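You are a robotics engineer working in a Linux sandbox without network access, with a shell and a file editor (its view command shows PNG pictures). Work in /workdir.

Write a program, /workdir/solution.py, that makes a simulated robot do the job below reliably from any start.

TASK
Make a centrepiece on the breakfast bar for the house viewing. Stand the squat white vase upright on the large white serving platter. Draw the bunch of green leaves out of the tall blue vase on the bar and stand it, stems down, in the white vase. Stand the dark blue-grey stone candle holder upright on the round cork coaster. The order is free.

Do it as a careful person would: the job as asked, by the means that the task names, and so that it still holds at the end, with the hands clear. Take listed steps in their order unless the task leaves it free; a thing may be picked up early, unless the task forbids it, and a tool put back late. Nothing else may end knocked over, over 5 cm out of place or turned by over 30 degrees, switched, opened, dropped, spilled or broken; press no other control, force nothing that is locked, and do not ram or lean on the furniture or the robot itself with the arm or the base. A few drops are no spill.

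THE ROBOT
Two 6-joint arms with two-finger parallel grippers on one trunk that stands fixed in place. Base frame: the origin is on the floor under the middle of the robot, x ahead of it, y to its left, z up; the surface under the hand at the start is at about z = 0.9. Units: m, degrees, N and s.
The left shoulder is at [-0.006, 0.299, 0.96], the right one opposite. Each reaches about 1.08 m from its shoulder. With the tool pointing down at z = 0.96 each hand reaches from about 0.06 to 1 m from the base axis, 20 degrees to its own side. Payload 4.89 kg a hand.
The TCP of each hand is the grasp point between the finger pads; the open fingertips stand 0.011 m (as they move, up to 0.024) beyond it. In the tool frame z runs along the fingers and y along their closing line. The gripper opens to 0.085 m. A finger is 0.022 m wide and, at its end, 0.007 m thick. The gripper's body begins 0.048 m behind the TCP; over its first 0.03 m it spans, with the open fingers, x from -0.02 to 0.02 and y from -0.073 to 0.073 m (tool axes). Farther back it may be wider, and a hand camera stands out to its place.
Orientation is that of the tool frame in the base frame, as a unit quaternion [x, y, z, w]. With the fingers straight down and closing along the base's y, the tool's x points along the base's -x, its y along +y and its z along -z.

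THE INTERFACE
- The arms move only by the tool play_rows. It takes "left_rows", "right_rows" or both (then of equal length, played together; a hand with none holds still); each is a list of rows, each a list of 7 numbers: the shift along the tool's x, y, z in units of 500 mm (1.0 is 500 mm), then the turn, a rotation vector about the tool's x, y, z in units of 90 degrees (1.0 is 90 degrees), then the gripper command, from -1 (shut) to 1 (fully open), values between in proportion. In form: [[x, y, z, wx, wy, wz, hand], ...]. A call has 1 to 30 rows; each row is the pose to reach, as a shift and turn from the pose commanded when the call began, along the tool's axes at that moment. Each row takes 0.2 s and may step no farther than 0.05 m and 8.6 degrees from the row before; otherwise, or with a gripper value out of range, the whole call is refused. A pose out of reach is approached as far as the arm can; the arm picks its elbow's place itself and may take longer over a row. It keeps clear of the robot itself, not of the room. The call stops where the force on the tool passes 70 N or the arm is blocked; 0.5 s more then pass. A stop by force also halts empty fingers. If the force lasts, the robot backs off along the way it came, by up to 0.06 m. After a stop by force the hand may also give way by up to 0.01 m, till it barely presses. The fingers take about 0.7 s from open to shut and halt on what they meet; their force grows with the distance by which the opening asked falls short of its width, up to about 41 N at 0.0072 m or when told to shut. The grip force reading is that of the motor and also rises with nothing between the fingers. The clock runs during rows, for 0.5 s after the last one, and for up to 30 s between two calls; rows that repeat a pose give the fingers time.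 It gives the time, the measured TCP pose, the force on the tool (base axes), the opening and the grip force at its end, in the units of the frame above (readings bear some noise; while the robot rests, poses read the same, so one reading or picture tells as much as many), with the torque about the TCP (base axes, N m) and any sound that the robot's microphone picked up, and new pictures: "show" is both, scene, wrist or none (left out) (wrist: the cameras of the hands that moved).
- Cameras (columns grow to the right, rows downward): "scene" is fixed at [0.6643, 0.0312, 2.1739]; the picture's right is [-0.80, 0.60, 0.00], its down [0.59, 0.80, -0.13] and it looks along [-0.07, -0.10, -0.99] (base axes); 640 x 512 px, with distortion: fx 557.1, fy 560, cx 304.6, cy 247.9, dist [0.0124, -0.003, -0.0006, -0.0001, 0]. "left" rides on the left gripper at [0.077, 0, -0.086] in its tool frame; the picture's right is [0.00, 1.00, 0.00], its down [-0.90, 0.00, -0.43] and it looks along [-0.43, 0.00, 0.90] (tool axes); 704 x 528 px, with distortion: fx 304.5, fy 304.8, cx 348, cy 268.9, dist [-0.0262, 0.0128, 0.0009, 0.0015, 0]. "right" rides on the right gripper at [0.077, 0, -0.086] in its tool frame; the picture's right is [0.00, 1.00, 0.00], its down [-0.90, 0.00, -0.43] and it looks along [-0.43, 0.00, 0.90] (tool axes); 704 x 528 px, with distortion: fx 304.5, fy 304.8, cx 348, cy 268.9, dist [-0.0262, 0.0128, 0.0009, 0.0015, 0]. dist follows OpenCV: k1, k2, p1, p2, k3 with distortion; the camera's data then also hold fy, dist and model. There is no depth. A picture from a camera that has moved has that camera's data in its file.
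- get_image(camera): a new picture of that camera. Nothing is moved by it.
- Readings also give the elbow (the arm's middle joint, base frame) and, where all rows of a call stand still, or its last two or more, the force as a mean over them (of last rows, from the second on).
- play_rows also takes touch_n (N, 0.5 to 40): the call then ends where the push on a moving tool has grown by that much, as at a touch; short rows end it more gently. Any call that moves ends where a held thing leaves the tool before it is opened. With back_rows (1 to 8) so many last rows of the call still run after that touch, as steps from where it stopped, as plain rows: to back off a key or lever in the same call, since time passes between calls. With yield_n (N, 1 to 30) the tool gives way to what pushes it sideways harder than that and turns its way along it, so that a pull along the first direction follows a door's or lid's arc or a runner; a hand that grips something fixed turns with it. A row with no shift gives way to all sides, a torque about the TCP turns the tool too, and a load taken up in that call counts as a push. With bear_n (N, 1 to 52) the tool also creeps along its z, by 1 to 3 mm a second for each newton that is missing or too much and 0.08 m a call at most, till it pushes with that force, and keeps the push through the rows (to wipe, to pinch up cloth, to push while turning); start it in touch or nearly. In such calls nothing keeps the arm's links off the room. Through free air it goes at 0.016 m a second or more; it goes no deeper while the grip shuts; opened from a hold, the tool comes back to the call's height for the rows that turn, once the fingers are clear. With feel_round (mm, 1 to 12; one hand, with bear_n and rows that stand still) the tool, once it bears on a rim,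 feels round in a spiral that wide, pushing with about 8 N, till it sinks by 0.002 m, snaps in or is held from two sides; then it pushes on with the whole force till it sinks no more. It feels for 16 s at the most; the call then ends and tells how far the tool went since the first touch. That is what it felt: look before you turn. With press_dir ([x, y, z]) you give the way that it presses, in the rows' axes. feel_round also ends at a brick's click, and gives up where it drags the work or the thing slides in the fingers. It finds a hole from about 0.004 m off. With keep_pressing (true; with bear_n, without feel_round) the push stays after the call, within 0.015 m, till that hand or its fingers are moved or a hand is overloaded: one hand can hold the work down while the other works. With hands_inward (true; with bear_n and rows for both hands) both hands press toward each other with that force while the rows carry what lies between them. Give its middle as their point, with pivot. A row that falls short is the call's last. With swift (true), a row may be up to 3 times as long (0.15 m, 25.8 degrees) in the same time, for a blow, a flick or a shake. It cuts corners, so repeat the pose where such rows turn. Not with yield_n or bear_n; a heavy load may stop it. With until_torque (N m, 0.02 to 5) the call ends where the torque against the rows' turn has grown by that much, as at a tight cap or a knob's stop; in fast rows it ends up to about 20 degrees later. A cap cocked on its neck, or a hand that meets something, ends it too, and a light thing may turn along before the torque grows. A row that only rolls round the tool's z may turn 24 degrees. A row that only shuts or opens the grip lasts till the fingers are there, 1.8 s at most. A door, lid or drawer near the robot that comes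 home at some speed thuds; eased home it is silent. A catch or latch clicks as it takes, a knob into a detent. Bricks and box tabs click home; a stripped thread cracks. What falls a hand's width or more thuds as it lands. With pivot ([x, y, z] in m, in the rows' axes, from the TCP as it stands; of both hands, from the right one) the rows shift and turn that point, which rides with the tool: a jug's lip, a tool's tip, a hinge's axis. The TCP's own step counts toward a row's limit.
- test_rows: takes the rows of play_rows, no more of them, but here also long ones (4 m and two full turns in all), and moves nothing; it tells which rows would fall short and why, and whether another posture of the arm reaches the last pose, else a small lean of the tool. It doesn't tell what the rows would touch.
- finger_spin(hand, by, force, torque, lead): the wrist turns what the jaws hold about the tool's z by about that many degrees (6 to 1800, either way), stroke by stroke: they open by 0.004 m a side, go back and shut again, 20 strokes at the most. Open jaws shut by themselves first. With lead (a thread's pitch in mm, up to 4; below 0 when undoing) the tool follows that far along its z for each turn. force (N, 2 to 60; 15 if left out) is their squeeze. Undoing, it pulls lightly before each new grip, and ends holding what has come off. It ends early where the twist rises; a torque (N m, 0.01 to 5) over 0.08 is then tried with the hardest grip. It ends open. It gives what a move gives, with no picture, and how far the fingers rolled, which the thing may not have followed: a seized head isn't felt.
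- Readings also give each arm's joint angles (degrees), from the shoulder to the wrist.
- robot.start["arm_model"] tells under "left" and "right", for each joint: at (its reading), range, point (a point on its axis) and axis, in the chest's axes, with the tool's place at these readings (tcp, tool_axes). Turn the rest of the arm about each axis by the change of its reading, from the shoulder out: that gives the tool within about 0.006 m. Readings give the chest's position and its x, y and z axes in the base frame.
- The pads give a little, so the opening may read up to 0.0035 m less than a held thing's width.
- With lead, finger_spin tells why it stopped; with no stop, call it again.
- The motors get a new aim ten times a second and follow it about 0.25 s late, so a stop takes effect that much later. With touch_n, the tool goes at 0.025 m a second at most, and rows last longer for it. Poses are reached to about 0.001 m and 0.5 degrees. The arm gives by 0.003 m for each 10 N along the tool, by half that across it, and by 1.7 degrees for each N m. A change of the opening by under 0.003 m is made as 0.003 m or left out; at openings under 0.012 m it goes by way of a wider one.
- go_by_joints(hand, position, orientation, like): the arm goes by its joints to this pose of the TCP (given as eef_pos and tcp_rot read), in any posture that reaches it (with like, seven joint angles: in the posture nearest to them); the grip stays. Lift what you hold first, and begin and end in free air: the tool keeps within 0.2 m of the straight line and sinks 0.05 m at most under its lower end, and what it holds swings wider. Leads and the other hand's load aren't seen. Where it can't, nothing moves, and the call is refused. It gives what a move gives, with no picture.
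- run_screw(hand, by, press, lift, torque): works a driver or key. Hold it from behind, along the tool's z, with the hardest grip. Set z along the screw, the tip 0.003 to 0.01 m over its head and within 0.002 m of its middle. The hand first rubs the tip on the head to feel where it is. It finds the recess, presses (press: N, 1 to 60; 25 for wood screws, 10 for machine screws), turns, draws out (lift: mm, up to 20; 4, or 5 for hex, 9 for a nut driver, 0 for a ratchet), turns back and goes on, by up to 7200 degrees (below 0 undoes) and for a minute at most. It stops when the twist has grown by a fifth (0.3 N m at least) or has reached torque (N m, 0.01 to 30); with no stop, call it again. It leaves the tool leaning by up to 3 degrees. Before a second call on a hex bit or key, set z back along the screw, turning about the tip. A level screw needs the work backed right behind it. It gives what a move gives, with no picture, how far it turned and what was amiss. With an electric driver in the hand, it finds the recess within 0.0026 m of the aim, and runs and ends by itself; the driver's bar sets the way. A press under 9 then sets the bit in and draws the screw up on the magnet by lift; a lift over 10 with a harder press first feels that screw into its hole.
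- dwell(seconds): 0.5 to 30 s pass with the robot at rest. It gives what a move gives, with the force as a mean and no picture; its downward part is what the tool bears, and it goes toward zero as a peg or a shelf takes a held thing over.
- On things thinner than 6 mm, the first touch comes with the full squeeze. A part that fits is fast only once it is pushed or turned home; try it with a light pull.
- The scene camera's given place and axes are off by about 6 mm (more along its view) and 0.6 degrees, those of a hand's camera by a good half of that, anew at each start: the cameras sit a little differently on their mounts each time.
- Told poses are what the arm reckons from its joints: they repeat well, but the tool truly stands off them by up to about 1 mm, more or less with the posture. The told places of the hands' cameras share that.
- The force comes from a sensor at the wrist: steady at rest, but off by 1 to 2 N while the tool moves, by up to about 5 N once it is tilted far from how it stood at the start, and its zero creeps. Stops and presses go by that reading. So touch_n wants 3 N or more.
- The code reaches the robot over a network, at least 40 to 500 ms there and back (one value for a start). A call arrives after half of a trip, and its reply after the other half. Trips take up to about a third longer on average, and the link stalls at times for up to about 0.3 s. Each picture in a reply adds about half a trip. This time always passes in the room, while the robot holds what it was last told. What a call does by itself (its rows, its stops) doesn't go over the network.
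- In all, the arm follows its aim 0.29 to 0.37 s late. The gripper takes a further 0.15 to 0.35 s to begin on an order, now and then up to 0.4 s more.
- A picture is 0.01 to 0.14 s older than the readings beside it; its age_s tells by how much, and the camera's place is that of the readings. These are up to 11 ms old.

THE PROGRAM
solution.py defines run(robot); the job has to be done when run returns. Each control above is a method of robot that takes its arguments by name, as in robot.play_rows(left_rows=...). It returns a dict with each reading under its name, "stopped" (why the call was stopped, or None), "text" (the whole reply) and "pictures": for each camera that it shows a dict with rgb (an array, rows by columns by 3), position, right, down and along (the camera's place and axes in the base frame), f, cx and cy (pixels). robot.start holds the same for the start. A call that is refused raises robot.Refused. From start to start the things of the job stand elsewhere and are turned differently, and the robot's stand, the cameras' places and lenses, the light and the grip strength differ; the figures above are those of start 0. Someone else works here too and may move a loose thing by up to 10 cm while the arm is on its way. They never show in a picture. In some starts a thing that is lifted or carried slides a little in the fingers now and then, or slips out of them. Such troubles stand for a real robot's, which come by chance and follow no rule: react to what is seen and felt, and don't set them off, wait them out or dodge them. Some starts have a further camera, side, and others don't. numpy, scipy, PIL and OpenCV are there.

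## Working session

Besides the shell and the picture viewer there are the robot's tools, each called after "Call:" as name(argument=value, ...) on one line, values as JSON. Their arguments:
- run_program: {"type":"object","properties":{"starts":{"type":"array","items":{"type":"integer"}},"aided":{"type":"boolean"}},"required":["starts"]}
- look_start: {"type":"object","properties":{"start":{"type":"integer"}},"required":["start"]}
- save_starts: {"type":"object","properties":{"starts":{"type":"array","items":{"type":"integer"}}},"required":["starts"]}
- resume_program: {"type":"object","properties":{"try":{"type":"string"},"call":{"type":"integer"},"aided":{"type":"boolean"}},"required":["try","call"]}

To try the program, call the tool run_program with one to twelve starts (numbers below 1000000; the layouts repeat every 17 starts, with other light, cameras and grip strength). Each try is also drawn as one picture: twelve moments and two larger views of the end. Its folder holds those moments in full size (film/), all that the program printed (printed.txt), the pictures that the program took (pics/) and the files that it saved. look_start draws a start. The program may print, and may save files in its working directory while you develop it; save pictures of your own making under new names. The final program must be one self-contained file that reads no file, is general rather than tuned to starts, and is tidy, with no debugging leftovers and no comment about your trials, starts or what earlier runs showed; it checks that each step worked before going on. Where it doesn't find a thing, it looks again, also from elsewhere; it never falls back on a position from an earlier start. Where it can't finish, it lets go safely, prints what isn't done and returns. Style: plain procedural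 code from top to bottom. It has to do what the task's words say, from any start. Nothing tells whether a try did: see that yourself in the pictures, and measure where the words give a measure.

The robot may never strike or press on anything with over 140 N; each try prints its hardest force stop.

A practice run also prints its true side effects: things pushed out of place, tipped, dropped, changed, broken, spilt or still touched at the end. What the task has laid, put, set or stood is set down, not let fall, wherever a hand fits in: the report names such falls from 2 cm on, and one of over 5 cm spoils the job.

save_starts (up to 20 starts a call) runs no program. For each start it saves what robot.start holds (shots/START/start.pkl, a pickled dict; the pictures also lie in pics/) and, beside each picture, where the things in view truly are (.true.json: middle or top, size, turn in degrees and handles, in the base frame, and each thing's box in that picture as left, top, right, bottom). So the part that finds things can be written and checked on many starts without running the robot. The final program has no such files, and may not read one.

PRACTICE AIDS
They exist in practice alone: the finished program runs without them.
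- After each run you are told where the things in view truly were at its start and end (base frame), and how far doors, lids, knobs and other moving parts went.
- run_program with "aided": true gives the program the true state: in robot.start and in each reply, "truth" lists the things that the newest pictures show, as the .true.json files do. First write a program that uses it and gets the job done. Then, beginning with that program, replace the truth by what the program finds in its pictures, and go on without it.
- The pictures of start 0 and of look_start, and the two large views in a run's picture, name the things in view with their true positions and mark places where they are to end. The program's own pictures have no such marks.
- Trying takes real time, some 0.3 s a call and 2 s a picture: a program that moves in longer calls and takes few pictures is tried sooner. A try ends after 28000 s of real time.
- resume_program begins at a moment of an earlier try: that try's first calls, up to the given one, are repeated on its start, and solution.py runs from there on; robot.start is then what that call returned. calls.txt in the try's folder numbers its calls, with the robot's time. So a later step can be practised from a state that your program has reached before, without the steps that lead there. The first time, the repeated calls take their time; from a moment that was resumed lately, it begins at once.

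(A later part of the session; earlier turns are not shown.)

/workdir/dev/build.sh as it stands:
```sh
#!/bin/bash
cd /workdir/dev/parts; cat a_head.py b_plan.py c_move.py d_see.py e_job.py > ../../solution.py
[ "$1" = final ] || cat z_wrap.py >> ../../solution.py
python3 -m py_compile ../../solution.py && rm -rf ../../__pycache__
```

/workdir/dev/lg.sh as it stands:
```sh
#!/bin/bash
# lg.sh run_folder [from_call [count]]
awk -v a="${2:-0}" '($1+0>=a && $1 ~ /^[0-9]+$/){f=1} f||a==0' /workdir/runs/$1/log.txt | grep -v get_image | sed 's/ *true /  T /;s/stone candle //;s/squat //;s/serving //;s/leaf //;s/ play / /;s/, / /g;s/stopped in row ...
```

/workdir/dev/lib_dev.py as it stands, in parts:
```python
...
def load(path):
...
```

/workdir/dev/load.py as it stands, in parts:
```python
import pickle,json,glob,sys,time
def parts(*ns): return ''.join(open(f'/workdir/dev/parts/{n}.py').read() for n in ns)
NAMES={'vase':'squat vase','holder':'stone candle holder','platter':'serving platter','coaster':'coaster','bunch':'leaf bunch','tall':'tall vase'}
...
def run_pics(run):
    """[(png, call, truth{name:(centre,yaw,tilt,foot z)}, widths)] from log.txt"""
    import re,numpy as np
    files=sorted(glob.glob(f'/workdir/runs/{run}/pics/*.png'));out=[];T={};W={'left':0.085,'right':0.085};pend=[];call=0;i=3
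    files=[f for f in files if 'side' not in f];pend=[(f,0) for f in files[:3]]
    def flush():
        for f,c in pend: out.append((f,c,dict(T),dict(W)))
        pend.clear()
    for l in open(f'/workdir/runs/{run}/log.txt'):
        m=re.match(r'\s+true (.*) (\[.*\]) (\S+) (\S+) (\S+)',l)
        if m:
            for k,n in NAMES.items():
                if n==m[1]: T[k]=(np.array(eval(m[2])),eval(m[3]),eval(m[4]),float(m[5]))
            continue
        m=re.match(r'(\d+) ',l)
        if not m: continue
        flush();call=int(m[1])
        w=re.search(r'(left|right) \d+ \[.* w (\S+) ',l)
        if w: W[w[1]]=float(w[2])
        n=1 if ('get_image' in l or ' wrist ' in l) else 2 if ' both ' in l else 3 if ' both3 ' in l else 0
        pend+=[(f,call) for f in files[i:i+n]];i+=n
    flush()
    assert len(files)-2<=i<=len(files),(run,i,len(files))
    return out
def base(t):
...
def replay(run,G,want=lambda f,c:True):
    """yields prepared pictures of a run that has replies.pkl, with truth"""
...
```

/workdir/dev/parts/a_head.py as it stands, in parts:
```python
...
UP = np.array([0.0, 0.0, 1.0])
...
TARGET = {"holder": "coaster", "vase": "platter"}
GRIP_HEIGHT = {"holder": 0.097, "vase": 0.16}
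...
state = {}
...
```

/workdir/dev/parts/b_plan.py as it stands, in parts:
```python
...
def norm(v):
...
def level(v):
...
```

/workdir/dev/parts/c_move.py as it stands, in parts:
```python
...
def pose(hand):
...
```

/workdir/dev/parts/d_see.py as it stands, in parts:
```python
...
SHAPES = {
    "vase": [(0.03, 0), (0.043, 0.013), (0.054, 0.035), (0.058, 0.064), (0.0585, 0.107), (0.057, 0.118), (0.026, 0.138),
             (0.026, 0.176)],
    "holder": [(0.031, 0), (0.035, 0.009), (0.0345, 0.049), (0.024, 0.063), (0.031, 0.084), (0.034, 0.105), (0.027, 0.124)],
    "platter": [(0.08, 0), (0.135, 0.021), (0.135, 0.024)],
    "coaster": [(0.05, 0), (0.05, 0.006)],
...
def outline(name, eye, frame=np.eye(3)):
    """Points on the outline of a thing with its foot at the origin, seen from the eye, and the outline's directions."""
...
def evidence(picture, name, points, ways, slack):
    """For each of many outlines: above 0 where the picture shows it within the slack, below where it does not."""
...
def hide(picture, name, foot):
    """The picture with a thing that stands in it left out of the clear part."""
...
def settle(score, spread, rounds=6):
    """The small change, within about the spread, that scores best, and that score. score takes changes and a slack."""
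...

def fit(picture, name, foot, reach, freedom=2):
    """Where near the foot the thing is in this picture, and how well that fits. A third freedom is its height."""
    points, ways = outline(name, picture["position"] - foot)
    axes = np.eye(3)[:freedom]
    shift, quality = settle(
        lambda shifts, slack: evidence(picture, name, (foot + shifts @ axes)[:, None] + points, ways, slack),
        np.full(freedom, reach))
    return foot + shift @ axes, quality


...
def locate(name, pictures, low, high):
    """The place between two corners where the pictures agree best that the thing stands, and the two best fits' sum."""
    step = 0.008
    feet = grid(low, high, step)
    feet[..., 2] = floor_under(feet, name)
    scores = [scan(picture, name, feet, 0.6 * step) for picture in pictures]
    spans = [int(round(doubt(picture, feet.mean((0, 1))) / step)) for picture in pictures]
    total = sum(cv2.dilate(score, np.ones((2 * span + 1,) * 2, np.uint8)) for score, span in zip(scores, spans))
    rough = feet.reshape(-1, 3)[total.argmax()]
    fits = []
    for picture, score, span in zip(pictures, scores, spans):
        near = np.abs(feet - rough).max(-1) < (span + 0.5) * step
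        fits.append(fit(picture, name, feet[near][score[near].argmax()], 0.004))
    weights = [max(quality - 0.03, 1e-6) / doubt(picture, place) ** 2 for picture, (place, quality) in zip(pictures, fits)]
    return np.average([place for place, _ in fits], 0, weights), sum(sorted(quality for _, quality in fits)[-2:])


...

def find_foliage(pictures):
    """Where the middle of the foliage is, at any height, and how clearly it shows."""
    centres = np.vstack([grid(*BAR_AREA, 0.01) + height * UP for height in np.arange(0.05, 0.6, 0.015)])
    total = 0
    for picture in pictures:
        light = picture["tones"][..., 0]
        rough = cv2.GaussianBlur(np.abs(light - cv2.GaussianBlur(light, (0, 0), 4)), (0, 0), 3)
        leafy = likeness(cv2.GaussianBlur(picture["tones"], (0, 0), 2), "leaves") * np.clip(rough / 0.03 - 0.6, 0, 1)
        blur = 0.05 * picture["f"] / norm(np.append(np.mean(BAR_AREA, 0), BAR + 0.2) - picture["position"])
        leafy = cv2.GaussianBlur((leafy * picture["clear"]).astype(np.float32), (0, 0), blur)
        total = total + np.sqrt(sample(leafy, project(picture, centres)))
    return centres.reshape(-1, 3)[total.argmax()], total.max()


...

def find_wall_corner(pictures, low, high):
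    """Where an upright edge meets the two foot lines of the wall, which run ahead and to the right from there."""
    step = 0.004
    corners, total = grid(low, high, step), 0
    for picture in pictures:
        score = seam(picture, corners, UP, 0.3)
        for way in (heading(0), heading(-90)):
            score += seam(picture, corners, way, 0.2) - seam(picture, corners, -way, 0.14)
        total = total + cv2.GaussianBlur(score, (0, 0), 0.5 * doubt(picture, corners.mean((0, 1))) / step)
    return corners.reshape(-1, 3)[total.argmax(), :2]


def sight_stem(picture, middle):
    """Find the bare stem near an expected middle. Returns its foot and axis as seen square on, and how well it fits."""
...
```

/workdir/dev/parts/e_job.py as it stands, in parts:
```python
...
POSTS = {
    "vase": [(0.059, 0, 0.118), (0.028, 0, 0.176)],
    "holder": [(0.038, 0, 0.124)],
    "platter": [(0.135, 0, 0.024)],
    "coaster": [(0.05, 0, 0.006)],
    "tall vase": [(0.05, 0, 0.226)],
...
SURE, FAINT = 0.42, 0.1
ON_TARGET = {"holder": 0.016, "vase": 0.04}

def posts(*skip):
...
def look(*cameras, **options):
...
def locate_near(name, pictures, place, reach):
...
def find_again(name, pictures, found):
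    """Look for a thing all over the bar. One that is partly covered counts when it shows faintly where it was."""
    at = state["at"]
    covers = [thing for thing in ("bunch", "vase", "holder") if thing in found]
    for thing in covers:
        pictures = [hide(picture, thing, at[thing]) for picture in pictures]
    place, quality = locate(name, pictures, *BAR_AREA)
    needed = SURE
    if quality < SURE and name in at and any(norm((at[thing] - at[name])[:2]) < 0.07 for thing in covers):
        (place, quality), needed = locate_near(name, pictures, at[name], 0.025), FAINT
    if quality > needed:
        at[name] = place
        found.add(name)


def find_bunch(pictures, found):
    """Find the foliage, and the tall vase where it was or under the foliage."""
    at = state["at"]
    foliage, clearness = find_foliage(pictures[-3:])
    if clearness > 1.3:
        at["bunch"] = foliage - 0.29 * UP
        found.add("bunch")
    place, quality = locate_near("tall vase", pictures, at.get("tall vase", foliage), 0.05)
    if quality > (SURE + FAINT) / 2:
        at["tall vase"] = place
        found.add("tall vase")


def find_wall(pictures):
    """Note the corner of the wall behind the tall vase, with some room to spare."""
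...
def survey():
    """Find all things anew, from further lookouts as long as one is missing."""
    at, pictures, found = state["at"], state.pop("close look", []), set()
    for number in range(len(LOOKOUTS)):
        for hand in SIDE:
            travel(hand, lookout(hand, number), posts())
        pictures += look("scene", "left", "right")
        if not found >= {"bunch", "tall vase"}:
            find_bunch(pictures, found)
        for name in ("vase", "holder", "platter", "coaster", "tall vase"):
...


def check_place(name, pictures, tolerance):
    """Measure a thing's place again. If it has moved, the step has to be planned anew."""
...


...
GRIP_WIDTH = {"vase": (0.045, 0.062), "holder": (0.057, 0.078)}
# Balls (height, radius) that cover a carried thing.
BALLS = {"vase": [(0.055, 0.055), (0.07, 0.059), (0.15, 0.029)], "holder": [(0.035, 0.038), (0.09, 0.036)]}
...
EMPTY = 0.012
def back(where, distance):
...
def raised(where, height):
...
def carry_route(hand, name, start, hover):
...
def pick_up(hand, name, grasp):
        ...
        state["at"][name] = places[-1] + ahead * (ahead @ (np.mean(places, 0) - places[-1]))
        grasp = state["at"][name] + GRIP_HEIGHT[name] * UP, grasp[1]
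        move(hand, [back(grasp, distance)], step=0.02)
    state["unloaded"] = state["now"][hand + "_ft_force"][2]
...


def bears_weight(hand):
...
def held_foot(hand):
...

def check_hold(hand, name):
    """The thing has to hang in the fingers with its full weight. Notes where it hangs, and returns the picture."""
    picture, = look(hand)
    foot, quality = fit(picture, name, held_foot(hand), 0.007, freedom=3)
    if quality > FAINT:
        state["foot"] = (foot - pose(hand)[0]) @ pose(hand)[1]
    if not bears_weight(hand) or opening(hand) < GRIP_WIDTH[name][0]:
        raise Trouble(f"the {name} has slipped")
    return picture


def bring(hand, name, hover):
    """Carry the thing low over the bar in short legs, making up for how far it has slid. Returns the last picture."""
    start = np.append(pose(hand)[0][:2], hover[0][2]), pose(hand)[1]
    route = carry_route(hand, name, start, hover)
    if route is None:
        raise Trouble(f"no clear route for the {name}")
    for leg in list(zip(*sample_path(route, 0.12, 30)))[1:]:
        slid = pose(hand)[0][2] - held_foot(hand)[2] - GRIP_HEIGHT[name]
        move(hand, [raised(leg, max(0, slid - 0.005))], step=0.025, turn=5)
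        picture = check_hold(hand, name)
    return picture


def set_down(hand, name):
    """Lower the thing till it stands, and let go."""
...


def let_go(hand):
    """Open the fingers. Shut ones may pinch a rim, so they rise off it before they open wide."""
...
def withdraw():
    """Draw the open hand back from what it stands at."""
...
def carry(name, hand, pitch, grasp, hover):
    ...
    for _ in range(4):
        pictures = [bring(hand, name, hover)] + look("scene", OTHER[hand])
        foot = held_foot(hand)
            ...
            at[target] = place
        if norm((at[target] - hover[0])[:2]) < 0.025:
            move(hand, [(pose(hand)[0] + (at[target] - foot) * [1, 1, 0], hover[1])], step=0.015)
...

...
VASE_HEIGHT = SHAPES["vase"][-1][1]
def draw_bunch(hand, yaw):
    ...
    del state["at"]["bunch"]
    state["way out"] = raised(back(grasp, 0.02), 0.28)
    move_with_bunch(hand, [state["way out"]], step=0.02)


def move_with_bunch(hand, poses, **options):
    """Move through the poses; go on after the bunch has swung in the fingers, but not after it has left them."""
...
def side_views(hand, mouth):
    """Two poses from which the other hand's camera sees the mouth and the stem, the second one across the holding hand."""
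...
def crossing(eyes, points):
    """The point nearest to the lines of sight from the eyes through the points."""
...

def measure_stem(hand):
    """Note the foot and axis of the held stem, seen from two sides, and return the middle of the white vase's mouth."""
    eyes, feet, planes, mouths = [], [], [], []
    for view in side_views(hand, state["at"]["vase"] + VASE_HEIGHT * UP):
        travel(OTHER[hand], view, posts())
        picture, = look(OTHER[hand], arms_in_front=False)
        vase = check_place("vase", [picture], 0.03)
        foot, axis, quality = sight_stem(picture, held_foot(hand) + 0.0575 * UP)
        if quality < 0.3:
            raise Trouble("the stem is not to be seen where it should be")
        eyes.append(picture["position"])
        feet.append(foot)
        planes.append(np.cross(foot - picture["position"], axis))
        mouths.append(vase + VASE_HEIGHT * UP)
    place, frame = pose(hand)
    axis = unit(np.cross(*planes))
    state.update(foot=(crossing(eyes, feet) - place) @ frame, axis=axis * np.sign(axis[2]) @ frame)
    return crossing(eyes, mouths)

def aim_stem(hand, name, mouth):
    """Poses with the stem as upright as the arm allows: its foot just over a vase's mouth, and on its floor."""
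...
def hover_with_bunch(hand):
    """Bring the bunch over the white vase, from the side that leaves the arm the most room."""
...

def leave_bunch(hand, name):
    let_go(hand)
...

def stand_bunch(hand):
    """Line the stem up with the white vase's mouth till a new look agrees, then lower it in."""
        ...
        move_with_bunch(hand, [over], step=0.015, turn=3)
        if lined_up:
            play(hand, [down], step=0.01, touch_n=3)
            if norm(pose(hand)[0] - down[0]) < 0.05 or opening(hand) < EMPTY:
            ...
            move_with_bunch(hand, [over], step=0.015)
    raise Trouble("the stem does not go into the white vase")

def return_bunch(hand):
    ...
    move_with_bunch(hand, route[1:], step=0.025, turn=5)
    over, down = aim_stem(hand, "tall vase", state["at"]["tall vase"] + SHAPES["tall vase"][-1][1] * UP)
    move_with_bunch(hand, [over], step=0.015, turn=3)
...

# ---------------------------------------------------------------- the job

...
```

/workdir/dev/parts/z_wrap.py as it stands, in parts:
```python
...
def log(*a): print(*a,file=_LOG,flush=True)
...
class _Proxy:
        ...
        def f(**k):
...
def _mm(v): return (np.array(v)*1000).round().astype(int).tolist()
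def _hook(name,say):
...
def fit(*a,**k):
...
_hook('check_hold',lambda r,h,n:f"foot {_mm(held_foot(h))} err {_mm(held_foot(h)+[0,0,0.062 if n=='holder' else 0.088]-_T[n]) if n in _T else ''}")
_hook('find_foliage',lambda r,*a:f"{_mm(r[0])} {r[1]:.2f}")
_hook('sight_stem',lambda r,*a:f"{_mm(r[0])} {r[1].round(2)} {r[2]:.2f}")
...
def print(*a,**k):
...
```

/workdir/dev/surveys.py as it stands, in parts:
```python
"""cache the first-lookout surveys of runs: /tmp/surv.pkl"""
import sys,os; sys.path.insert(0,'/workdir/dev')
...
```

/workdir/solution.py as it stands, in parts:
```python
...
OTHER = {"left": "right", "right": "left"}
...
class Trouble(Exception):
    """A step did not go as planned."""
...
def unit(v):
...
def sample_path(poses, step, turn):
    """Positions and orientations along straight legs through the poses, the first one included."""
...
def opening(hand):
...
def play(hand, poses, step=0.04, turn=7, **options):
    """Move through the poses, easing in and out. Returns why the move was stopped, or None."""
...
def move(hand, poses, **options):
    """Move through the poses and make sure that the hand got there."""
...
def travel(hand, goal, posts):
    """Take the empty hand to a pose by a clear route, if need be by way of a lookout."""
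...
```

```bash
cd /workdir; dev/lg.sh 017_start13 0 400 | grep -B14 -A22 -m1 "no clear route for the bunch"; echo; dev/lg.sh 017_start12 0 400 | tail -12
```

```text
76 139.0 right 6 [0.7192 -0.3355 1.1404] F [-2.3 1.6 1.8] w 0.0853 0.1   
77 142.9 right 8 [0.7855 -0.3317 1.1407] F [-3.5 0.9 1.6] w 0.0857 0.0  touch STOP touch
  T bunch [0.809 -0.321 1.093] -91.0 3 0.904
  T tall vase [0.809 -0.33 1.014] -90.0 1 0.9
78 145.5 right 2 [0.7843 -0.3317 1.1396] F [-8.4 1.2 1.6] w 0.0708 19.0   
  T bunch [0.809 -0.321 1.093] -93.0 5 0.903
79 146.7 right 1 [0.7843 -0.3316 1.1396] F [-8.2 1.3 1.7] w 0.0708 18.8   
80 148.7 right 5 [0.7835 -0.3316 1.1893] F [-8.2 1.4 -1.3] w 0.0703 19.4   
  T bunch [0.807 -0.32 1.143] -93.0 6 0.951
  T tall vase [0.808 -0.331 1.013] -90.0 0 0.9
81 151.4 right 9 [0.7817 -0.3323 1.311] F [-2.1 2.0 0.4] w 0.0699 17.1   
  T bunch [0.805 -0.321 1.265] -94.0 6 1.071
82 154.0 right 8 [0.7634 -0.3331 1.4185] F [-2.3 1.1 0.5] w 0.0699 17.5   
  T bunch [0.786 -0.321 1.372] -93.0 6 1.179
   !! no clear route for the bunch
83 155.3 left 2 [0.4202 0.3798 1.3795] F [-0.9 -0.3 0.5] w 0.0853 0.1   
84 156.5 right 1 [0.7643 -0.3328 1.4191] F [-2.5 1.6 0.9] w 0.0695 17.6   
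  T bunch [0.787 -0.321 1.373] -93.0 6 1.18
85 157.8 right 1 [0.7645 -0.3336 1.4201] F [-2.5 1.5 0.8] w 0.0695 17.0   
  T bunch [0.787 -0.322 1.374] -94.0 7 1.18
86 160.6 right 6 [0.8023 -0.3296 1.3789] F [-5.5 2.1 1.2] w 0.0584 19.8   
  T bunch [0.839 -0.318 1.353] -90.0 13 1.154
87 163.6 right 28 [0.8023 -0.3297 1.3366] F [-6.3 1.4 0.2] w 0.0584 19.4  touch STOP touch
  T bunch [0.839 -0.318 1.311] -90.0 13 1.112
88 165.6 right 2 [0.8036 -0.3293 1.3371] F [-2.6 1.3 0.6] w 0.0853 0.0   
  T bunch [0.831 -0.319 1.302] -89.0 9 1.107
89 167.9 right 7 [0.6844 -0.3385 1.3372] F [-2.0 1.6 1.4] w 0.0853 0.1   
  T bunch [0.735 -0.329 1.293] -93.0 11 1.095
91 169.8 left 2 [0.4203 0.3798 1.3795] F [-0.7 -0.3 0.5] w 0.0853 0.0   
92 173.1 right 12 [0.4193 -0.3786 1.3813] F [1.0 0.5 0.5] w 0.0853 0.1   heard: thud thud thud thud
  T bunch [0.295 -0.958 0.074] 40.0 73 -0.1
  T bunch [0.252 -1.042 0.06] 56.0 77 -0.095
  T bunch [0.226 -1.041 0.051] 60.0 73 -0.123
  T bunch [0.221 -1.045 0.049] 61.0 73 -0.125
   # find_foliage [690 520 950] 0.78
   # locate tall vase [808 -333 900] err [0 -2] q 0.76 [0.0 0.36 0.41 0.3]
   # locate vase [445 -92 906] err [-1 1] q 0.60 [0.0 0.24 0.28 0.33]

   !! no clear route back to the tall vase
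95 170.9 left 2 [0.4202 0.3805 1.3798] F [0.5 0.5 -0.7] w 0.0851 0.0   
   !! no clear route back to the tall vase
96 172.3 left 2 [0.4201 0.3795 1.3798] F [0.2 0.9 -0.7] w 0.0851 0.1   
97 176.3 right 30 [0.7137 -0.3828 1.3547] F [1.6 0.3 -1.7] w 0.0628 29.8  touch STOP touch
  T bunch [0.726 -0.369 1.311] -94.0 21 1.109
98 178.1 right 2 [0.7128 -0.3823 1.3545] F [-0.3 0.3 -1.1] w 0.0857 0.4   
  T bunch [0.702 -0.395 1.293] -95.0 40 1.08
99 180.4 right 7 [0.6142 -0.3895 1.3538] F [0.8 0.0 -1.8] w 0.0851 0.1   
  T bunch [0.582 -0.403 1.302] -87.0 63 1.125
   !! Not done or not seen to be done: the leaves in the white vase
cpu 27.605705644
```

```bash
cd /workdir; for s in 10 12 0 16; do echo == $s; dev/lg.sh 017_start$s 0 400 | grep -m1 "locate coaster"; dev/lg.sh 017_start$s 0 400 | grep -B9 -A5 -m1 "touch STOP" | cut -c1-110; done
```

```text
== 10
   # locate coaster [455 547 900] err [5 -6] q 0.76 [0.47 0.28 0.02]
29 43.4 right 6 [0.4408 0.4539 1.0455] F [4.2 3.8 -6.7] w 0.0665 40.3   
  T holder [0.442 0.456 1.011] 18.0 0 0.949
   # check_hold foot [448 453 938] err [6 -3 -11]
31 45.5 right 6 [0.4544 0.5476 1.0462] F [4.3 3.2 -6.2] w 0.0665 39.8   
  T holder [0.455 0.55 1.011] 30.0 0 0.949
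   # check_hold foot [462 551 939] err [7 1 -10]
   # locate coaster [451 542 900] err [1 -11] q 0.14 [0.05 0.09 0.01]
35 47.7 right 3 [0.4438 0.5389 1.0452] F [4.2 3.4 -6.1] w 0.0665 39.4   
  T holder [0.445 0.541 1.011] 30.0 0 0.949
36 50.4 right 9 [0.4439 0.5392 1.0023] F [3.8 3.4 -2.6] w 0.0665 40.1  touch STOP touch
  T holder [0.445 0.541 0.968] 30.0 0 0.906
37 52.2 right 2 [0.4439 0.5392 1.0023] F [4.0 3.6 -0.3] w 0.0851 0.1   
38 54.3 right 7 [0.4088 0.4414 1.0622] F [4.2 3.8 -0.1] w 0.0851 0.0   
40 55.6 left 2 [0.42 0.38 1.3799] F [0.5 -0.6 0.6] w 0.0851 0.0   
41 61.4 right 25 [0.4196 -0.3803 1.3799] F [0.7 2.1 -0.5] w 0.0851 0.1   
== 12
   # locate coaster [439 485 900] err [-4 2] q 0.77 [0.43 0.34 0.14]
21 40.2 left 5 [0.622 -0.0363 1.1028] F [0.8 -0.8 -4.7] w 0.054 30.4   
  T vase [0.621 -0.037 1.027] -90.0 0 0.938
   # check_hold foot [623 -32 945] err [2 5 6]
23 42.7 left 5 [0.5848 0.0205 1.1035] F [-0.6 -0.5 -4.9] w 0.054 31.1   
  T vase [0.584 0.02 1.027] -91.0 0 0.939
   # check_hold foot [586 25 944] err [2 5 5]
   # locate platter [582 20 900] err [-8 -2] q 0.75 [0.05 0.42 0.33]
27 46.0 left 2 [0.5821 0.0145 1.1032] F [0.8 -0.2 -5.0] w 0.054 30.8   
  T vase [0.581 0.014 1.027] -90.0 0 0.939
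28 48.7 left 8 [0.582 0.0135 1.0693] F [0.8 -0.1 -4.3] w 0.054 30.1  touch STOP touch
  T vase [0.581 0.014 0.993] -90.0 0 0.905
29 50.4 left 2 [0.5821 0.0136 1.0693] F [0.1 -0.2 -0.8] w 0.0851 0.0   
30 52.8 left 7 [0.5078 0.0755 1.1412] F [0.7 -0.1 -0.2] w 0.0851 0.0   
32 56.7 left 12 [0.4197 0.3805 1.3799] F [0.7 -0.2 0.0] w 0.0851 0.1   
33 58.1 right 2 [0.42 -0.3804 1.38] F [0.4 -0.6 0.2] w 0.0851 0.1   
== 0
   # locate coaster [418 408 900] err [0 3] q 0.84 [0.49 0.35 0.21]
  T holder [0.452 0.326 1.004] 10.0 0 0.942
   # check_hold foot [449 323 942] err [-3 -3 0]
31 50.7 right 6 [0.4173 0.408 1.0406] F [0.3 -0.5 -8.1] w 0.0673 40.1   
  T holder [0.423 0.413 1.005] 22.0 0 0.943
  T holder [0.423 0.413 1.006] 22.0 0 0.943
   # check_hold foot [421 411 939] err [-2 -2 -5]
   # locate coaster [418 407 900] err [0 2] q 0.23 [0.09 0.14 0.0]
35 53.6 right 2 [0.414 0.4046 1.0405] F [-0.2 -0.1 -8.0] w 0.0673 40.3   
  T holder [0.42 0.41 1.005] 22.0 0 0.943
36 56.3 right 8 [0.4147 0.405 1.0032] F [0.0 -0.2 -3.8] w 0.0673 40.7  touch STOP touch
  T holder [0.42 0.41 0.968] 22.0 0 0.906
37 58.3 right 2 [0.4147 0.405 1.0032] F [-0.1 -0.3 -1.5] w 0.0851 0.1   
38 60.6 right 7 [0.3532 0.3314 1.0747] F [-0.1 0.3 -1.9] w 0.0851 0.1   
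40 62.4 left 2 [0.4201 0.38 1.3799] F [1.1 -0.2 0.2] w 0.0851 0.1   
41 67.7 right 22 [0.4194 -0.3807 1.3816] F [-0.2 0.4 -1.3] w 0.0851 0.1   
== 16
   # locate coaster [455 443 900] err [-5 3] q 0.90 [0.44 0.46 0.24]
  T holder [0.483 0.357 1.007] 3.0 0 0.945
  T holder [0.483 0.356 1.007] 3.0 0 0.945
   # check_hold foot [475 356 938] err [-8 0 -7]
31 45.2 right 6 [0.455 0.4428 1.0428] F [0.6 -0.8 -6.7] w 0.0669 24.5   
  T holder [0.46 0.449 1.007] 12.0 0 0.945
   # check_hold foot [455 447 935] err [-5 -2 -10]
   # locate coaster [466 431 900] err [6 -9] q 0.09 [0.03 0.06 0.0]
35 47.3 right 2 [0.455 0.4386 1.0432] F [0.5 -0.3 -7.2] w 0.0669 24.2   
  T holder [0.46 0.445 1.008] 13.0 0 0.945
36 50.0 right 8 [0.4555 0.4385 1.0035] F [0.6 -0.2 -3.5] w 0.0669 24.5  touch STOP touch
  T holder [0.46 0.445 0.968] 13.0 0 0.906
  T coaster [0.46 0.439 0.903] -151.0 0 0.9
37 51.5 right 2 [0.4553 0.4386 1.0035] F [0.6 -0.9 -0.3] w 0.0852 0.0   
  T coaster [0.46 0.44 0.903] -151.0 0 0.9
38 53.6 right 7 [0.3881 0.3586 1.0628] F [1.0 -0.4 -0.9] w 0.0852 0.1   
```

```bash
cd /workdir; cat > dev/t28.py <<'E'
import sys,os,re; sys.path.insert(0,'/workdir/dev')
from load import *
exec(parts('a_head','b_plan','c_move','d_see','e_job'))
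D=[]
for run in sorted(glob.glob('runs/01[67]*')):
    run=run[5:];calls=[];c=0
    for l in open(f'runs/{run}/log.txt'):
        m=re.match(r'(\d+) ',l)
        if m: c=int(m[1])
        if '# check_hold' in l: calls.append(c)
    for p,c,T,W in replay(run,globals(),lambda f,c:c in calls):
        h=p['camera'];pl,fr=pose(h);name='holder' if W[h]>0.062 else 'vase'
        D.append((run,c,name,dict(p,rgb=None,tones=p['tones'].astype(np.float16),clear=p['clear'].astype(np.uint8)),pl,fr,base(T[name]),T[name][2]))
pickle.dump(D,open('/tmp/hold.pkl','wb'));print(len(D))
E
python3 dev/t28.py; cat > dev/t29.py <<'E'
import sys,os,re; sys.path.insert(0,'/workdir/dev')
from load import *
exec(parts('a_head','b_plan','c_move','d_see','e_job'))
D=pickle.load(open('/tmp/hold.pkl','rb'));O={}
for run,c,name,p,pl,fr,true,tilt in D:
    p=dict(p,tones=p['tones'].astype(np.float32),clear=p['clear'].astype(np.float32))
    foot=pl-GRIP_HEIGHT[name]*UP;axes=np.array([level(fr[:,2]),UP])
    points,ways=outline(name,p['position']-foot)
    sh,q=settle(lambda s,slack:evidence(p,name,(foot+s@axes)[:,None]+points,ways,slack),np.full(2,0.007))
    t=np.array([axes[0],UP,fr[:,1]])@(true-foot)
    O.setdefault((name,run),[]).append([*t*1000,*sh*1000,q*100])
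for k in sorted(O):
    v=np.array(O[k]);print(k,len(v),'true',v[0,:3].round(),v[-1,:3].round(),'fit d',v[:,3].round().astype(int),'h',v[:,4].round().astype(int),'q',v[:,5].min().round())
E
python3 dev/t29.py
```

```text
242
('holder', '016_start10') 9 true [-5. -1.  1.] [-4. -0.  0.] fit d [-1  2  5  8  2  8  5  4  5] h [-5 -3 -3 -3 -5 -2 -3 -3 -3] q 36.0
('holder', '016_start11') 9 true [1. 0. 0.] [ 1.  0. -0.] fit d [3 1 3 3 3 2 2 3 0] h [ -4  -4  -3  -4  -4  -3  -3 -12  -2] q 27.0
('holder', '016_start12') 9 true [10. -1. -1.] [11. -1. -1.] fit d [ 4  6 10  5  6  9  7  8  8] h [-3 -3 -5 -5 -5 -6 -3 -3 -4] q 33.0
('holder', '016_start3') 9 true [13.  0.  0.] [14.  0.  0.] fit d [ 7  8  5  7  9  7 10  8  9] h [-4 -4 -5 -4 -3 -5 -3 -5 -4] q 32.0
('holder', '016_start4') 7 true [ 7. -2. -0.] [ 7. -1. -1.] fit d [ 5  9  6 18 15 12  7] h [ -2  -9 -10  -6  -6  -1  -2] q 19.0
('holder', '016_start5') 7 true [ 3. -0.  0.] [ 6. -7. -0.] fit d [ 4  5  7  8 10  7  7] h [-5 -6 -9 -6 -8 -8 -8] q 35.0
('holder', '016_start6') 7 true [ 2. -0.  0.] [ 2. -0.  0.] fit d [10  8  5 12 12 13  7] h [ -2 -11  -4  -3  -9  -9  -4] q 32.0
('holder', '016_start7') 9 true [ 3. -2. -0.] [ 15. -19.  -0.] fit d [ 2  2  8 11  8 12  9  5  5] h [ -4  -7  -9 -15 -15 -16 -12   0   0] q 6.0
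('holder', '016_start8') 9 true [ 5. -1.  0.] [ 12. -15.   1.] fit d [ 7 11 11 15 12 10 13 11 11] h [ -5  -6  -6  -6  -7  -7 -13   3   1] q 9.0
('holder', '016_start9') 6 true [ 6. -1.  0.] [ 6. -1.  0.] fit d [ 1  2 11  1 11  6] h [ 0  0 -7  0 -6 -3] q 29.0
('holder', '017_start0') 10 true [ 8. -1. -0.] [ 7. -1. -1.] fit d [-3 -3  8 -1  0  1  2 -1  2  2] h [ 2  2 -6 -1 -2  1 -1  2  3  0] q 23.0
('holder', '017_start10') 10 true [2. 0. 1.] [ 2. -0.  0.] fit d [ 1  0  3 -1  8 -1 -4 -4  6 -4] h [ -8  -6  -7  -5  -8  -3   0  -1 -12  -3] q 23.0
('holder', '017_start12') 10 true [10. -0. -1.] [12. -3. -0.] fit d [3 2 5 3 6 6 5 8 6 7] h [-5 -8 -8 -7 -8 -6 -7 -6 -8 -6] q 31.0
('holder', '017_start13') 8 true [ 6. -1. -0.] [ 6. -1.  0.] fit d [ 7  5  7  7 10 10  3  7] h [-5 -6 -5 -4 -7 -7 -5 -8] q 33.0
('holder', '017_start14') 11 true [ 5. -1. -0.] [ 6. -2. -0.] fit d [ 4  4 10 10  8  9  5  0  7  1  1] h [ -5  -6 -13 -13  -4  -7  -7  -4  -5  -4  -4] q 27.0
('holder', '017_start15') 10 true [-0. -1.  0.] [-1. -0. -1.] fit d [ 4  2 -1 -1  2  1  2  3  1  5] h [-11  -4  -4  -5  -4  -5  -5  -5  -6  -5] q 31.0
('holder', '017_start16') 10 true [ 8. -1. -0.] [ 8. -1.  0.] fit d [-1 -4  3  0 -1  0  1  2  1  6] h [ -9  -4 -12  -9  -5  -6  -8  -9  -8 -13] q 24.0
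('holder', '017_start9') 6 true [ 2. -1.  0.] [ 1. -1.  0.] fit d [2 2 5 1 1 4] h [-5 -5 -4 -6 -6 -5] q 28.0
('vase', '016_start11') 3 true [ 8. -1. -1.] [ 7. -1. -1.] fit d [0 3 0] h [2 2 3] q 20.0
('vase', '016_start3') 5 true [ 5.  0. -0.] [ 5. -0.  0.] fit d [5 5 4 4 7] h [-1 -2 -4 -1 -1] q 19.0
('vase', '016_start4') 5 true [ 3. -1. -1.] [ 2. -1. -0.] fit d [3 2 1 4 1] h [-2 -2 -1 -1 -1] q 21.0
('vase', '016_start5') 5 true [ 3. -0. -0.] [ 3. -3. -1.] fit d [0 1 1 1 2] h [ 0  2  1  2 -2] q 23.0
('vase', '016_start6') 5 true [-3. -1. -0.] [-2. -1. -0.] fit d [1 1 1 2 1] h [2 2 1 2 1] q 25.0
('vase', '016_start7') 5 true [ 4. -2.  1.] [ 4. -2.  0.] fit d [ 2  4  6  2 11] h [-3 -2 -3 -2 -2] q 17.0
('vase', '016_start8') 5 true [-0. -2. -1.] [-0. -8. -0.] fit d [ 6 10  6  4 13] h [-4 -4 -5 -4 -9] q 14.0
('vase', '016_start9') 5 true [-0. -1.  1.] [ 0. -2.  1.] fit d [2 2 2 1 0] h [1 1 0 0 1] q 19.0
('vase', '017_start0') 4 true [ 3. -0. -0.] [ 3.  0. -0.] fit d [-3 -5 -4 -5] h [4 4 4 4] q 21.0
('vase', '017_start10') 6 true [ 3. -1.  0.] [ 2. -1.  2.] fit d [3 0 1 0 2 2] h [-2 -2 -1 -2 -2 -3] q 15.0
('vase', '017_start12') 6 true [-0. -1. -2.] [-0. -4. -1.] fit d [-3 -2 -4 -2 -2 -1] h [4 4 0 1 1 1] q 21.0
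('vase', '017_start13') 6 true [-0. -1. -1.] [1. 0. 0.] fit d [2 3 1 0 0 4] h [-2 -2 -3 -3 -2 -2] q 21.0
('vase', '017_start14') 8 true [-1. -1.  0.] [-1. -1. -0.] fit d [-4 -3 -4 -2 -2 -2  0 -3] h [1 0 0 1 3 1 1 1] q 20.0
('vase', '017_start15') 6 true [-6.  0. -1.] [-6.  0. -1.] fit d [-3 -3 -3  1 -3 -5] h [ 0 -1 -2  1  0 -1] q 8.0
('vase', '017_start16') 6 true [7. 1. 0.] [ 8. -0. -0.] fit d [-1 -2 -1  0 -1  0] h [-2 -1 -2 -2 -2 -2] q 18.0
('vase', '017_start9') 6 true [-2. -1.  1.] [-2. -2.  1.] fit d [-3 -5 -4 -3 -3 -7] h [ 1  0  0  1  1 -1] q 18.0
```

```bash
cd /workdir; python3 - <<'E'
import pickle
D=pickle.load(open('/tmp/hold.pkl','rb'))
for r in ('016_start7','016_start8'):
    print(r,[(d[1],d[2][0],round(d[6][2],3),d[7]) for d in D if d[0]==r])
E
cat dev/show.py | head -30
```

```text
016_start7 [(14, 'h', np.float64(0.94), 1), (16, 'h', np.float64(0.936), 2), (18, 'h', np.float64(0.939), 2), (20, 'h', np.float64(0.933), 3), (22, 'h', np.float64(0.94), 3), (24, 'h', np.float64(0.939), 3), (26, 'h', np.float64(0.94), 3), (28, 'h', np.float64(0.938), 7), (30, 'h', np.float64(0.939), 7), (79, 'v', np.float64(0.94), 1), (81, 'v', np.float64(0.94), 1), (83, 'v', np.float64(0.941), 1), (85, 'v', np.float64(0.941), 1), (87, 'v', np.float64(0.94), 1)]
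016_start8 [(30, 'h', np.float64(0.941), 1), (32, 'h', np.float64(0.945), 1), (34, 'h', np.float64(0.946), 1), (36, 'h', np.float64(0.944), 1), (38, 'h', np.float64(0.941), 1), (40, 'h', np.float64(0.943), 1), (42, 'h', np.float64(0.936), 2), (44, 'h', np.float64(0.939), 4), (46, 'h', np.float64(0.941), 4), (67, 'v', np.float64(0.94), 2), (69, 'v', np.float64(0.941), 2), (71, 'v', np.float64(0.94), 2), (73, 'v', np.float64(0.94), 2), (75, 'v', np.float64(0.935), 1)]
"""show.py run cols scale call[,call..] [overlay names]: pictures of calls, upright, with true outlines"""
import sys; sys.path.insert(0,'/workdir/dev')
from load import *
exec(parts('a_head','b_plan','c_move','d_see'))
cols,sc=int(sys.argv[1]),float(sys.argv[2]);ims=[]
for a in sys.argv[3:]:
    run,cs=a.split(':')[:2];calls=[int(c) for c in cs.split(',')];names=a.split(':')[2].split(',') if a.count(':')>1 else []
    for p,c,T,W in replay(run,globals(),lambda f,c:c in calls):
        im=p['rgb'][:,:,::-1].copy()
        for n in names:
            if n=='clear': im[p['clear']==0]//=3;continue
            b=base(T[n]);pts,_=outline(n,p['position']-b)
            for u in project(p,b+pts): cv2.circle(im,tuple(u.round().astype(int).tolist()),1,(0,0,255),-1)
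        if p['name']!='scene': im=im[::-1,::-1].copy()
        im=cv2.resize(cv2.copyMakeBorder(im,0,528-im.shape[0],0,704-im.shape[1],0),None,fx=sc,fy=sc,interpolation=cv2.INTER_AREA)
        cv2.putText(im,f"{run[4:]} {c} {p['name']}",(3,12),0,0.4,(0,255,255));ims.append(im)
ims+=[ims[0]*0]*(-len(ims)%cols)
cv2.imwrite('/workdir/dev/m.png',np.vstack([np.hstack(ims[i:i+cols]) for i in range(0,len(ims),cols)]))
```

```bash
cd /workdir; python3 dev/show.py 4 0.42 016_start7:14,20,26,30:holder 016_start8:30,44,67,75; python3 -c "
import cv2;print(cv2.imread('dev/m.png').shape)"
```

```text
(444, 1184, 3)
```

View /workdir/dev/m.png

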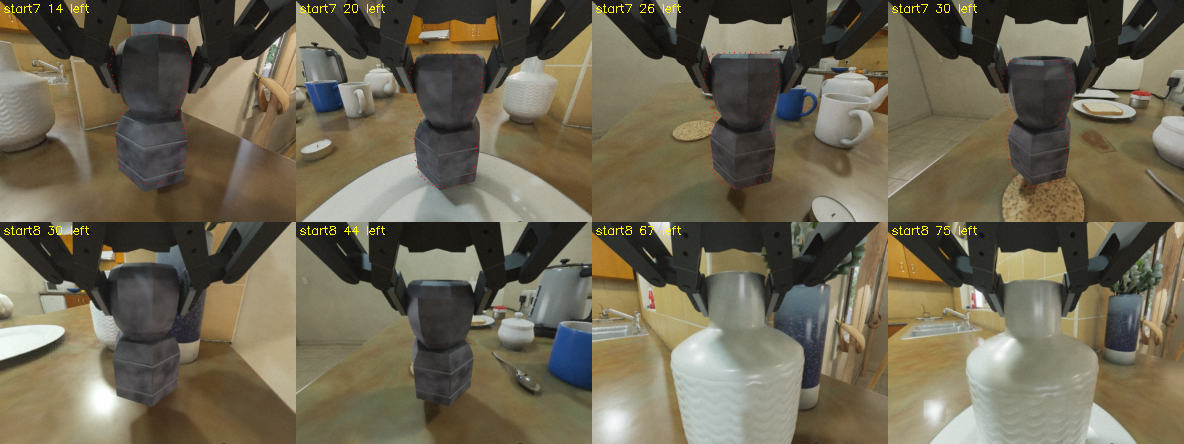

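```bash
cd /workdir; free -g | head -2; python3 dev/surveys.py '016*' '017*'; cat > dev/t30.py <<'E'
import sys,os; sys.path.insert(0,'/workdir/dev')
from load import *
src=parts('a_head','b_plan','c_move','d_see','e_job')
src=src.replace("    return centres.reshape(-1, 3)[total.argmax()], total.max()","    return centres.reshape(-1,3),total.ravel()")
src=src.replace("    weights = [max(quality","    return fits\n    weights = [max(quality")
exec(src)
S=pickle.load(open('/tmp/surv.pkl','rb'));E={};seen=set()
for run,c,P,T in S:
    P=[dict(p,tones=p['tones'].astype(np.float32),clear=p['clear'].astype(np.float32)) for p in P]
    if T['vase'][2]>5: continue
    at=state['at']={k:base(v) for k,v in T.items()};at.setdefault('tall vase',at.get('tall',at['bunch']+[0.008,-0.011,-0.006]))
    key=(run,tuple((np.array([at[k] for k in ('vase','holder','bunch')])*50).round().ravel()))
    if key in seen: continue
    seen.add(key)
    C,tot=find_foliage(P);o=[]
    for n in ('tall vase','vase'):
        m=norm(C-at[n]-0.28*UP)<0.05;o.append(tot[m].max())
    inn='tall' if norm((at['bunch']-at['tall vase'])[:2])<0.05 else 'white' if norm((at['bunch']-at['vase'])[:2])<0.05 else 'none'
    E.setdefault('in '+inn,[]).append([tot.max(),*o,o[inn=='white']/tot.max()])
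    Q=[hide(p,'bunch',at['bunch']) for p in P]
    for name in ('vase','holder','platter','coaster'):
        fits=locate_near(name,Q,at[name],0.03)
        if name in TARGET: Q=[hide(p,name,at[name]) for p in Q]
        E.setdefault(name,[]).append((at[name],[(p['position'],*f) for p,f in zip(P,fits)]))
pickle.dump(E,open('/tmp/fits.pkl','wb'))
for k in E:
    if k.startswith('in '): v=np.array(E[k]);print(k,len(v),'min',v.min(0).round(2),'max',v.max(0).round(2))
E
time python3 dev/t30.py; cat > dev/t31.py <<'E'
import pickle,numpy as np
E=pickle.load(open('/tmp/fits.pkl','rb'));norm=np.linalg.norm
for a,b,k,pw in [(0.003,0.012,0,1),(0.003,0.012,0.95,1),(0.006,0.008,0,1),(0.006,0.008,0.95,1),(0.01,0.005,0.95,1),(0.01,0,0.95,1),(0.006,0.008,0.95,2)]:
  print(a,b,k,pw,end=': ')
  for name in ('vase','holder','platter','coaster'):
    O=[]
    for true,F in E[name]:
        Ws=[]
        for eye,p,q in F:
            d=norm(p-eye);w=((p-eye)/d)[:2];Ws.append(max(q-0.03,1e-6)**pw/(a+b*d)**2*(np.eye(2)-k*np.outer(w,w)))
        O.append(norm(np.linalg.solve(sum(Ws),sum(W@f[1][:2] for W,f in zip(Ws,F)))-true[:2])*1000)
    print(name,np.round(np.percentile(O,[50,90,100]),1),end=' ')
  print()
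E
python3 dev/t31.py
```

```text
               total        used        free      shared  buff/cache   available
Mem:               3           0           2           0           1           3
69
in tall 46 min [1.7  1.7  0.35 1.  ] max [2.02 2.02 1.42 1.  ]
in white 12 min [1.32 0.38 1.32 0.91] max [2.27 0.71 2.27 1.  ]
in none 1 min [0.79 0.35 0.51 0.45] max [0.79 0.35 0.51 0.45]
0.003 0.012 0 1: vase [3.8 7.9 8.8] holder [4.  6.8 8.7] platter [3.8 6.1 6.6] coaster [ 4.1  8.4 17.2] 
0.003 0.012 0.95 1: vase [3.6 7.3 9.6] holder [4.4 7.1 8.6] platter [3.3 5.9 6.6] coaster [ 4.   9.4 17.2] 
0.006 0.008 0 1: vase [4.1 8.  8.9] holder [4.4 6.6 9.4] platter [3.7 6.7 7.3] coaster [ 5.1  9.3 17.2] 
0.006 0.008 0.95 1: vase [ 3.9  7.8 10.5] holder [4.9 6.6 9.2] platter [3.4 6.5 7.5] coaster [ 4.8 10.3 17.2] 
0.01 0.005 0.95 1: vase [ 4.1  8.6 11.4] holder [5.2 7.  9.9] platter [3.5 7.4 8.6] coaster [ 5.2 11.1 17.2] 
0.01 0 0.95 1: vase [ 4.6  9.7 12.7] holder [ 5.3  8.4 10.7] platter [ 3.9  8.8 10.1] coaster [ 4.9 12.2 17.2] 
0.006 0.008 0.95 2: vase [ 4.2  9.6 15.6] holder [ 4.7  7.2 10.6] platter [3.5 7.1 9.1] coaster [ 5.7 12.3 17.2] 
real	0m37.585s
user	0m32.891s
sys	0m3.309s
```

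```bash
cd /workdir/dev; python3 - <<'E'
def rep(a,b,n=1):
    global s
    assert s.count(a)==n,(a,s.count(a))
    s=s.replace(a,b)
def between(a,b,new):
    global s
    i=s.index(a);j=s.index(b,i);s=s[:i]+new+s[j:]
p='parts/d_see.py';s=open(p).read()
rep('''def fit(picture, name, foot, reach, freedom=2):
    """Where near the foot the thing is in this picture, and how well that fits. A third freedom is its height."""
    points, ways = outline(name, picture["position"] - foot)
    axes = np.eye(3)[:freedom]
''','''def fit(picture, name, foot, reach, axes=np.eye(3)[:2]):
    """Where the thing is in this picture, shifted from the foot along two axes, and how well that fits."""
    points, ways = outline(name, picture["position"] - foot)
''')
rep("np.full(freedom, reach))","np.full(2, reach))")
rep('''def find_foliage(pictures):
    """Where the middle of the foliage is, at any height, and how clearly it shows."""''','''def map_foliage(pictures):
    """Places at all heights over the bar, and how clearly foliage shows at each."""''')
rep("    return centres.reshape(-1, 3)[total.argmax()], total.max()\n\n\ndef seam","    return centres.reshape(-1, 3), total.ravel()\n\n\ndef seam")
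open(p,'w').write(s)

p='parts/e_job.py';s=open(p).read()
between('def find_bunch','def find_wall','''def find_all(pictures, found):
    """Look for all that isn't found yet. The bunch counts as found where it stands in one of the vases."""
    at = state["at"]
    centres, leafy = map_foliage(pictures[-3:])
    if "bunch" not in found:
        at["bunch"] = centres[leafy.argmax()] - FOLIAGE_HEIGHT * UP
    if "tall vase" not in found:
        place, quality = locate_near("tall vase", pictures, at.get("tall vase", at["bunch"]), 0.05)
        if quality > (SURE + FAINT) / 2:
            at["tall vase"] = place
            found.add("tall vase")
    for name in ("vase", "holder", "platter", "coaster", "tall vase"):
        if name not in found:
            find_again(name, pictures, found)
    over = {name: leafy[norm(centres - at[name] - FOLIAGE_HEIGHT * UP) < 0.05].max(initial=0)
            for name in found & {"tall vase", "vase"}}
    if over and max(over.values()) > max(1.1, 0.85 * leafy.max()):
        state["bunch in"] = max(over, key=over.get)
        at["bunch"] = at[state["bunch in"]] + 0.006 * UP
        found.add("bunch")


''')
between('''        if not found >= {"bunch"''','''def check_place''','''        find_all(pictures, found)
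        if found == set(POSTS):
            break
    else:
        raise Trouble("not found standing on the bar: " + ", ".join(name for name in POSTS if name not in found))
    if state["wall corner"] is None:
        find_wall(pictures)


''')
rep('''    covers = [thing for thing in ("bunch", "vase", "holder") if thing in found]''','''    covers = ["bunch"] + [thing for thing in TARGET if thing in found]''')
rep("< 0.07 for thing in covers)","< 0.1 for thing in covers)")
rep('''ON_TARGET = {''','''FOLIAGE_HEIGHT = 0.28
ON_TARGET = {''')
rep('''        grasp = state["at"][name] + GRIP_HEIGHT[name] * UP, grasp[1]
        move(hand, [back(grasp, distance)], step=0.02)''','''        grasp = state["at"][name] + GRIP_HEIGHT[name] * UP + GRIP_DEPTH[name] * ahead, grasp[1]
        move(hand, [back(grasp, distance)], step=0.02)''')
rep('''# Balls (height''','''GRIP_DEPTH = {"vase": 0.001, "holder": 0.004}
# Balls (height''')
between('def check_hold','def set_down','''def check_hold(hand, name):
    """The thing has to hang in the fingers with its full weight. Notes how it has slid; returns the picture past it."""
    (picture,), (place, frame) = look(hand), pose(hand)
    foot, quality = fit(picture, name, held_foot(hand), 0.007, axes=np.array([level(frame[:, 2]), UP]))
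    if quality > FAINT:
        state["foot"] = (foot - place) @ frame
    if not bears_weight(hand) or opening(hand) < GRIP_WIDTH[name][0]:
        raise Trouble(f"the {name} has slipped")
    return hide(picture, name, held_foot(hand))


def bring(hand, name, hover):
    """Carry the thing low over the bar in short legs, making up for how far it has slid. Returns the last pictures."""
    start = np.append(pose(hand)[0][:2], hover[0][2]), pose(hand)[1]
    route, pictures = carry_route(hand, name, start, hover), []
    if route is None:
        raise Trouble(f"no clear route for the {name}")
    for leg in list(zip(*sample_path(route, 0.12, 30)))[1:]:
        slid = pose(hand)[0][2] - held_foot(hand)[2] - GRIP_HEIGHT[name]
        move(hand, [raised(leg, max(0, slid - 0.007))], step=0.025, turn=5)
        pictures.append(check_hold(hand, name))
    return pictures[-2:]


''')
between('''        pictures = [bring(hand, name, hover)]''','''        if norm((at[target] - hover[0])''','''        pictures, foot = bring(hand, name, hover), held_foot(hand)
        pictures += [hide(picture, name, foot) for picture in look("scene", OTHER[hand])]
        place, quality = locate_near(target, pictures, at[target], 0.13)
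        if quality > SURE and norm(place - at[target]) > 0.012:
            at[target] = place
''')
rep('''    state["way out"] = raised(back(grasp, 0.02), 0.28)
    move_with_bunch(hand, [state["way out"]], step=0.02)
''','''    state["way out"] = raised(back(grasp, 0.08), 0.28)
    move_with_bunch(hand, [raised(back(grasp, 0.02), 0.28), state["way out"]], step=0.02)
''')
between('def measure_stem','def aim_stem','''def measure_stem(hand):
    """Note the foot and axis of the held stem, seen from two sides, and return the middle of the white vase's mouth."""
    pictures = []
    for view in side_views(hand, state["at"]["vase"] + VASE_HEIGHT * UP):
        travel(OTHER[hand], view, posts())
        pictures += look(OTHER[hand], arms_in_front=False)
    eyes = np.array([picture["position"] for picture in pictures])
    feet, axes, qualities = zip(*(sight_stem(picture, held_foot(hand) + 0.0575 * UP) for picture in pictures))
    if min(qualities) < 0.3:
        raise Trouble("the stem is not to be seen where it should be")
    place, frame = pose(hand)
    axis = unit(np.cross(*np.cross(feet - eyes, axes)))
    state.update(foot=(crossing(eyes, feet) - place) @ frame, axis=axis * np.sign(axis[2]) @ frame)
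    return crossing(eyes, [check_place("vase", [picture], 0.03) + VASE_HEIGHT * UP for picture in pictures])


''')
between('''    over, down = aim_stem(hand, "tall vase"''','# ---------------------------------------------------------------- the job','''    mouth = state["at"]["tall vase"] + SHAPES["tall vase"][-1][1] * UP
    for off_centre in (0.015, 0, 0.03):
        over, down = aim_stem(hand, "tall vase", mouth - off_centre * level(state["way out"][1][:, 2]))
        move_with_bunch(hand, [over], step=0.015, turn=3)
        if lower_bunch(hand, "tall vase", over, down, 7):
            return
    move_with_bunch(hand, [state["way out"]], step=0.015)
    raise Trouble("the stem does not go into the tall vase")


''')
between('def leave_bunch','def stand_bunch','''def lower_bunch(hand, name, over, down, touch):
    """Lower the bunch into a vase and leave it there. If it meets something early, lift it again and return False."""
    play(hand, [down], step=0.01, touch_n=touch)
    if norm(pose(hand)[0] - down[0]) > 0.05 and opening(hand) > EMPTY:
        move_with_bunch(hand, [over], step=0.015)
        return False
    let_go(hand)
    state["at"]["bunch"], state["near"] = state["at"][name] + 0.006 * UP, hand
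    withdraw()
    return True


''')
between('''        if lined_up:
''','''    raise Trouble("the stem does not go into the white''','''        if lined_up and lower_bunch(hand, "vase", over, down, 3):
            return
''')
open(p,'w').write(s)
p='parts/z_wrap.py';s=open(p).read()
rep('''_hook('find_foliage',lambda r,*a:f"{_mm(r[0])} {r[1]:.2f}")''','''_hook('map_foliage',lambda r,*a:f"{_mm(r[0][r[1].argmax()])} {r[1].max():.2f}")''')
open(p,'w').write(s)
E
./build.sh; cat >> ../solution.py <<'E'
_sb=stand_bunch
def stand_bunch(hand):
    if state["bunch tries"]==1: raise Trouble("test: unmeasured return")
    if state["bunch tries"]==2:
        hover_with_bunch(hand);measure_stem(hand);raise Trouble("test: measured return")
    _sb(hand)
E
```

```text
(no output)
```

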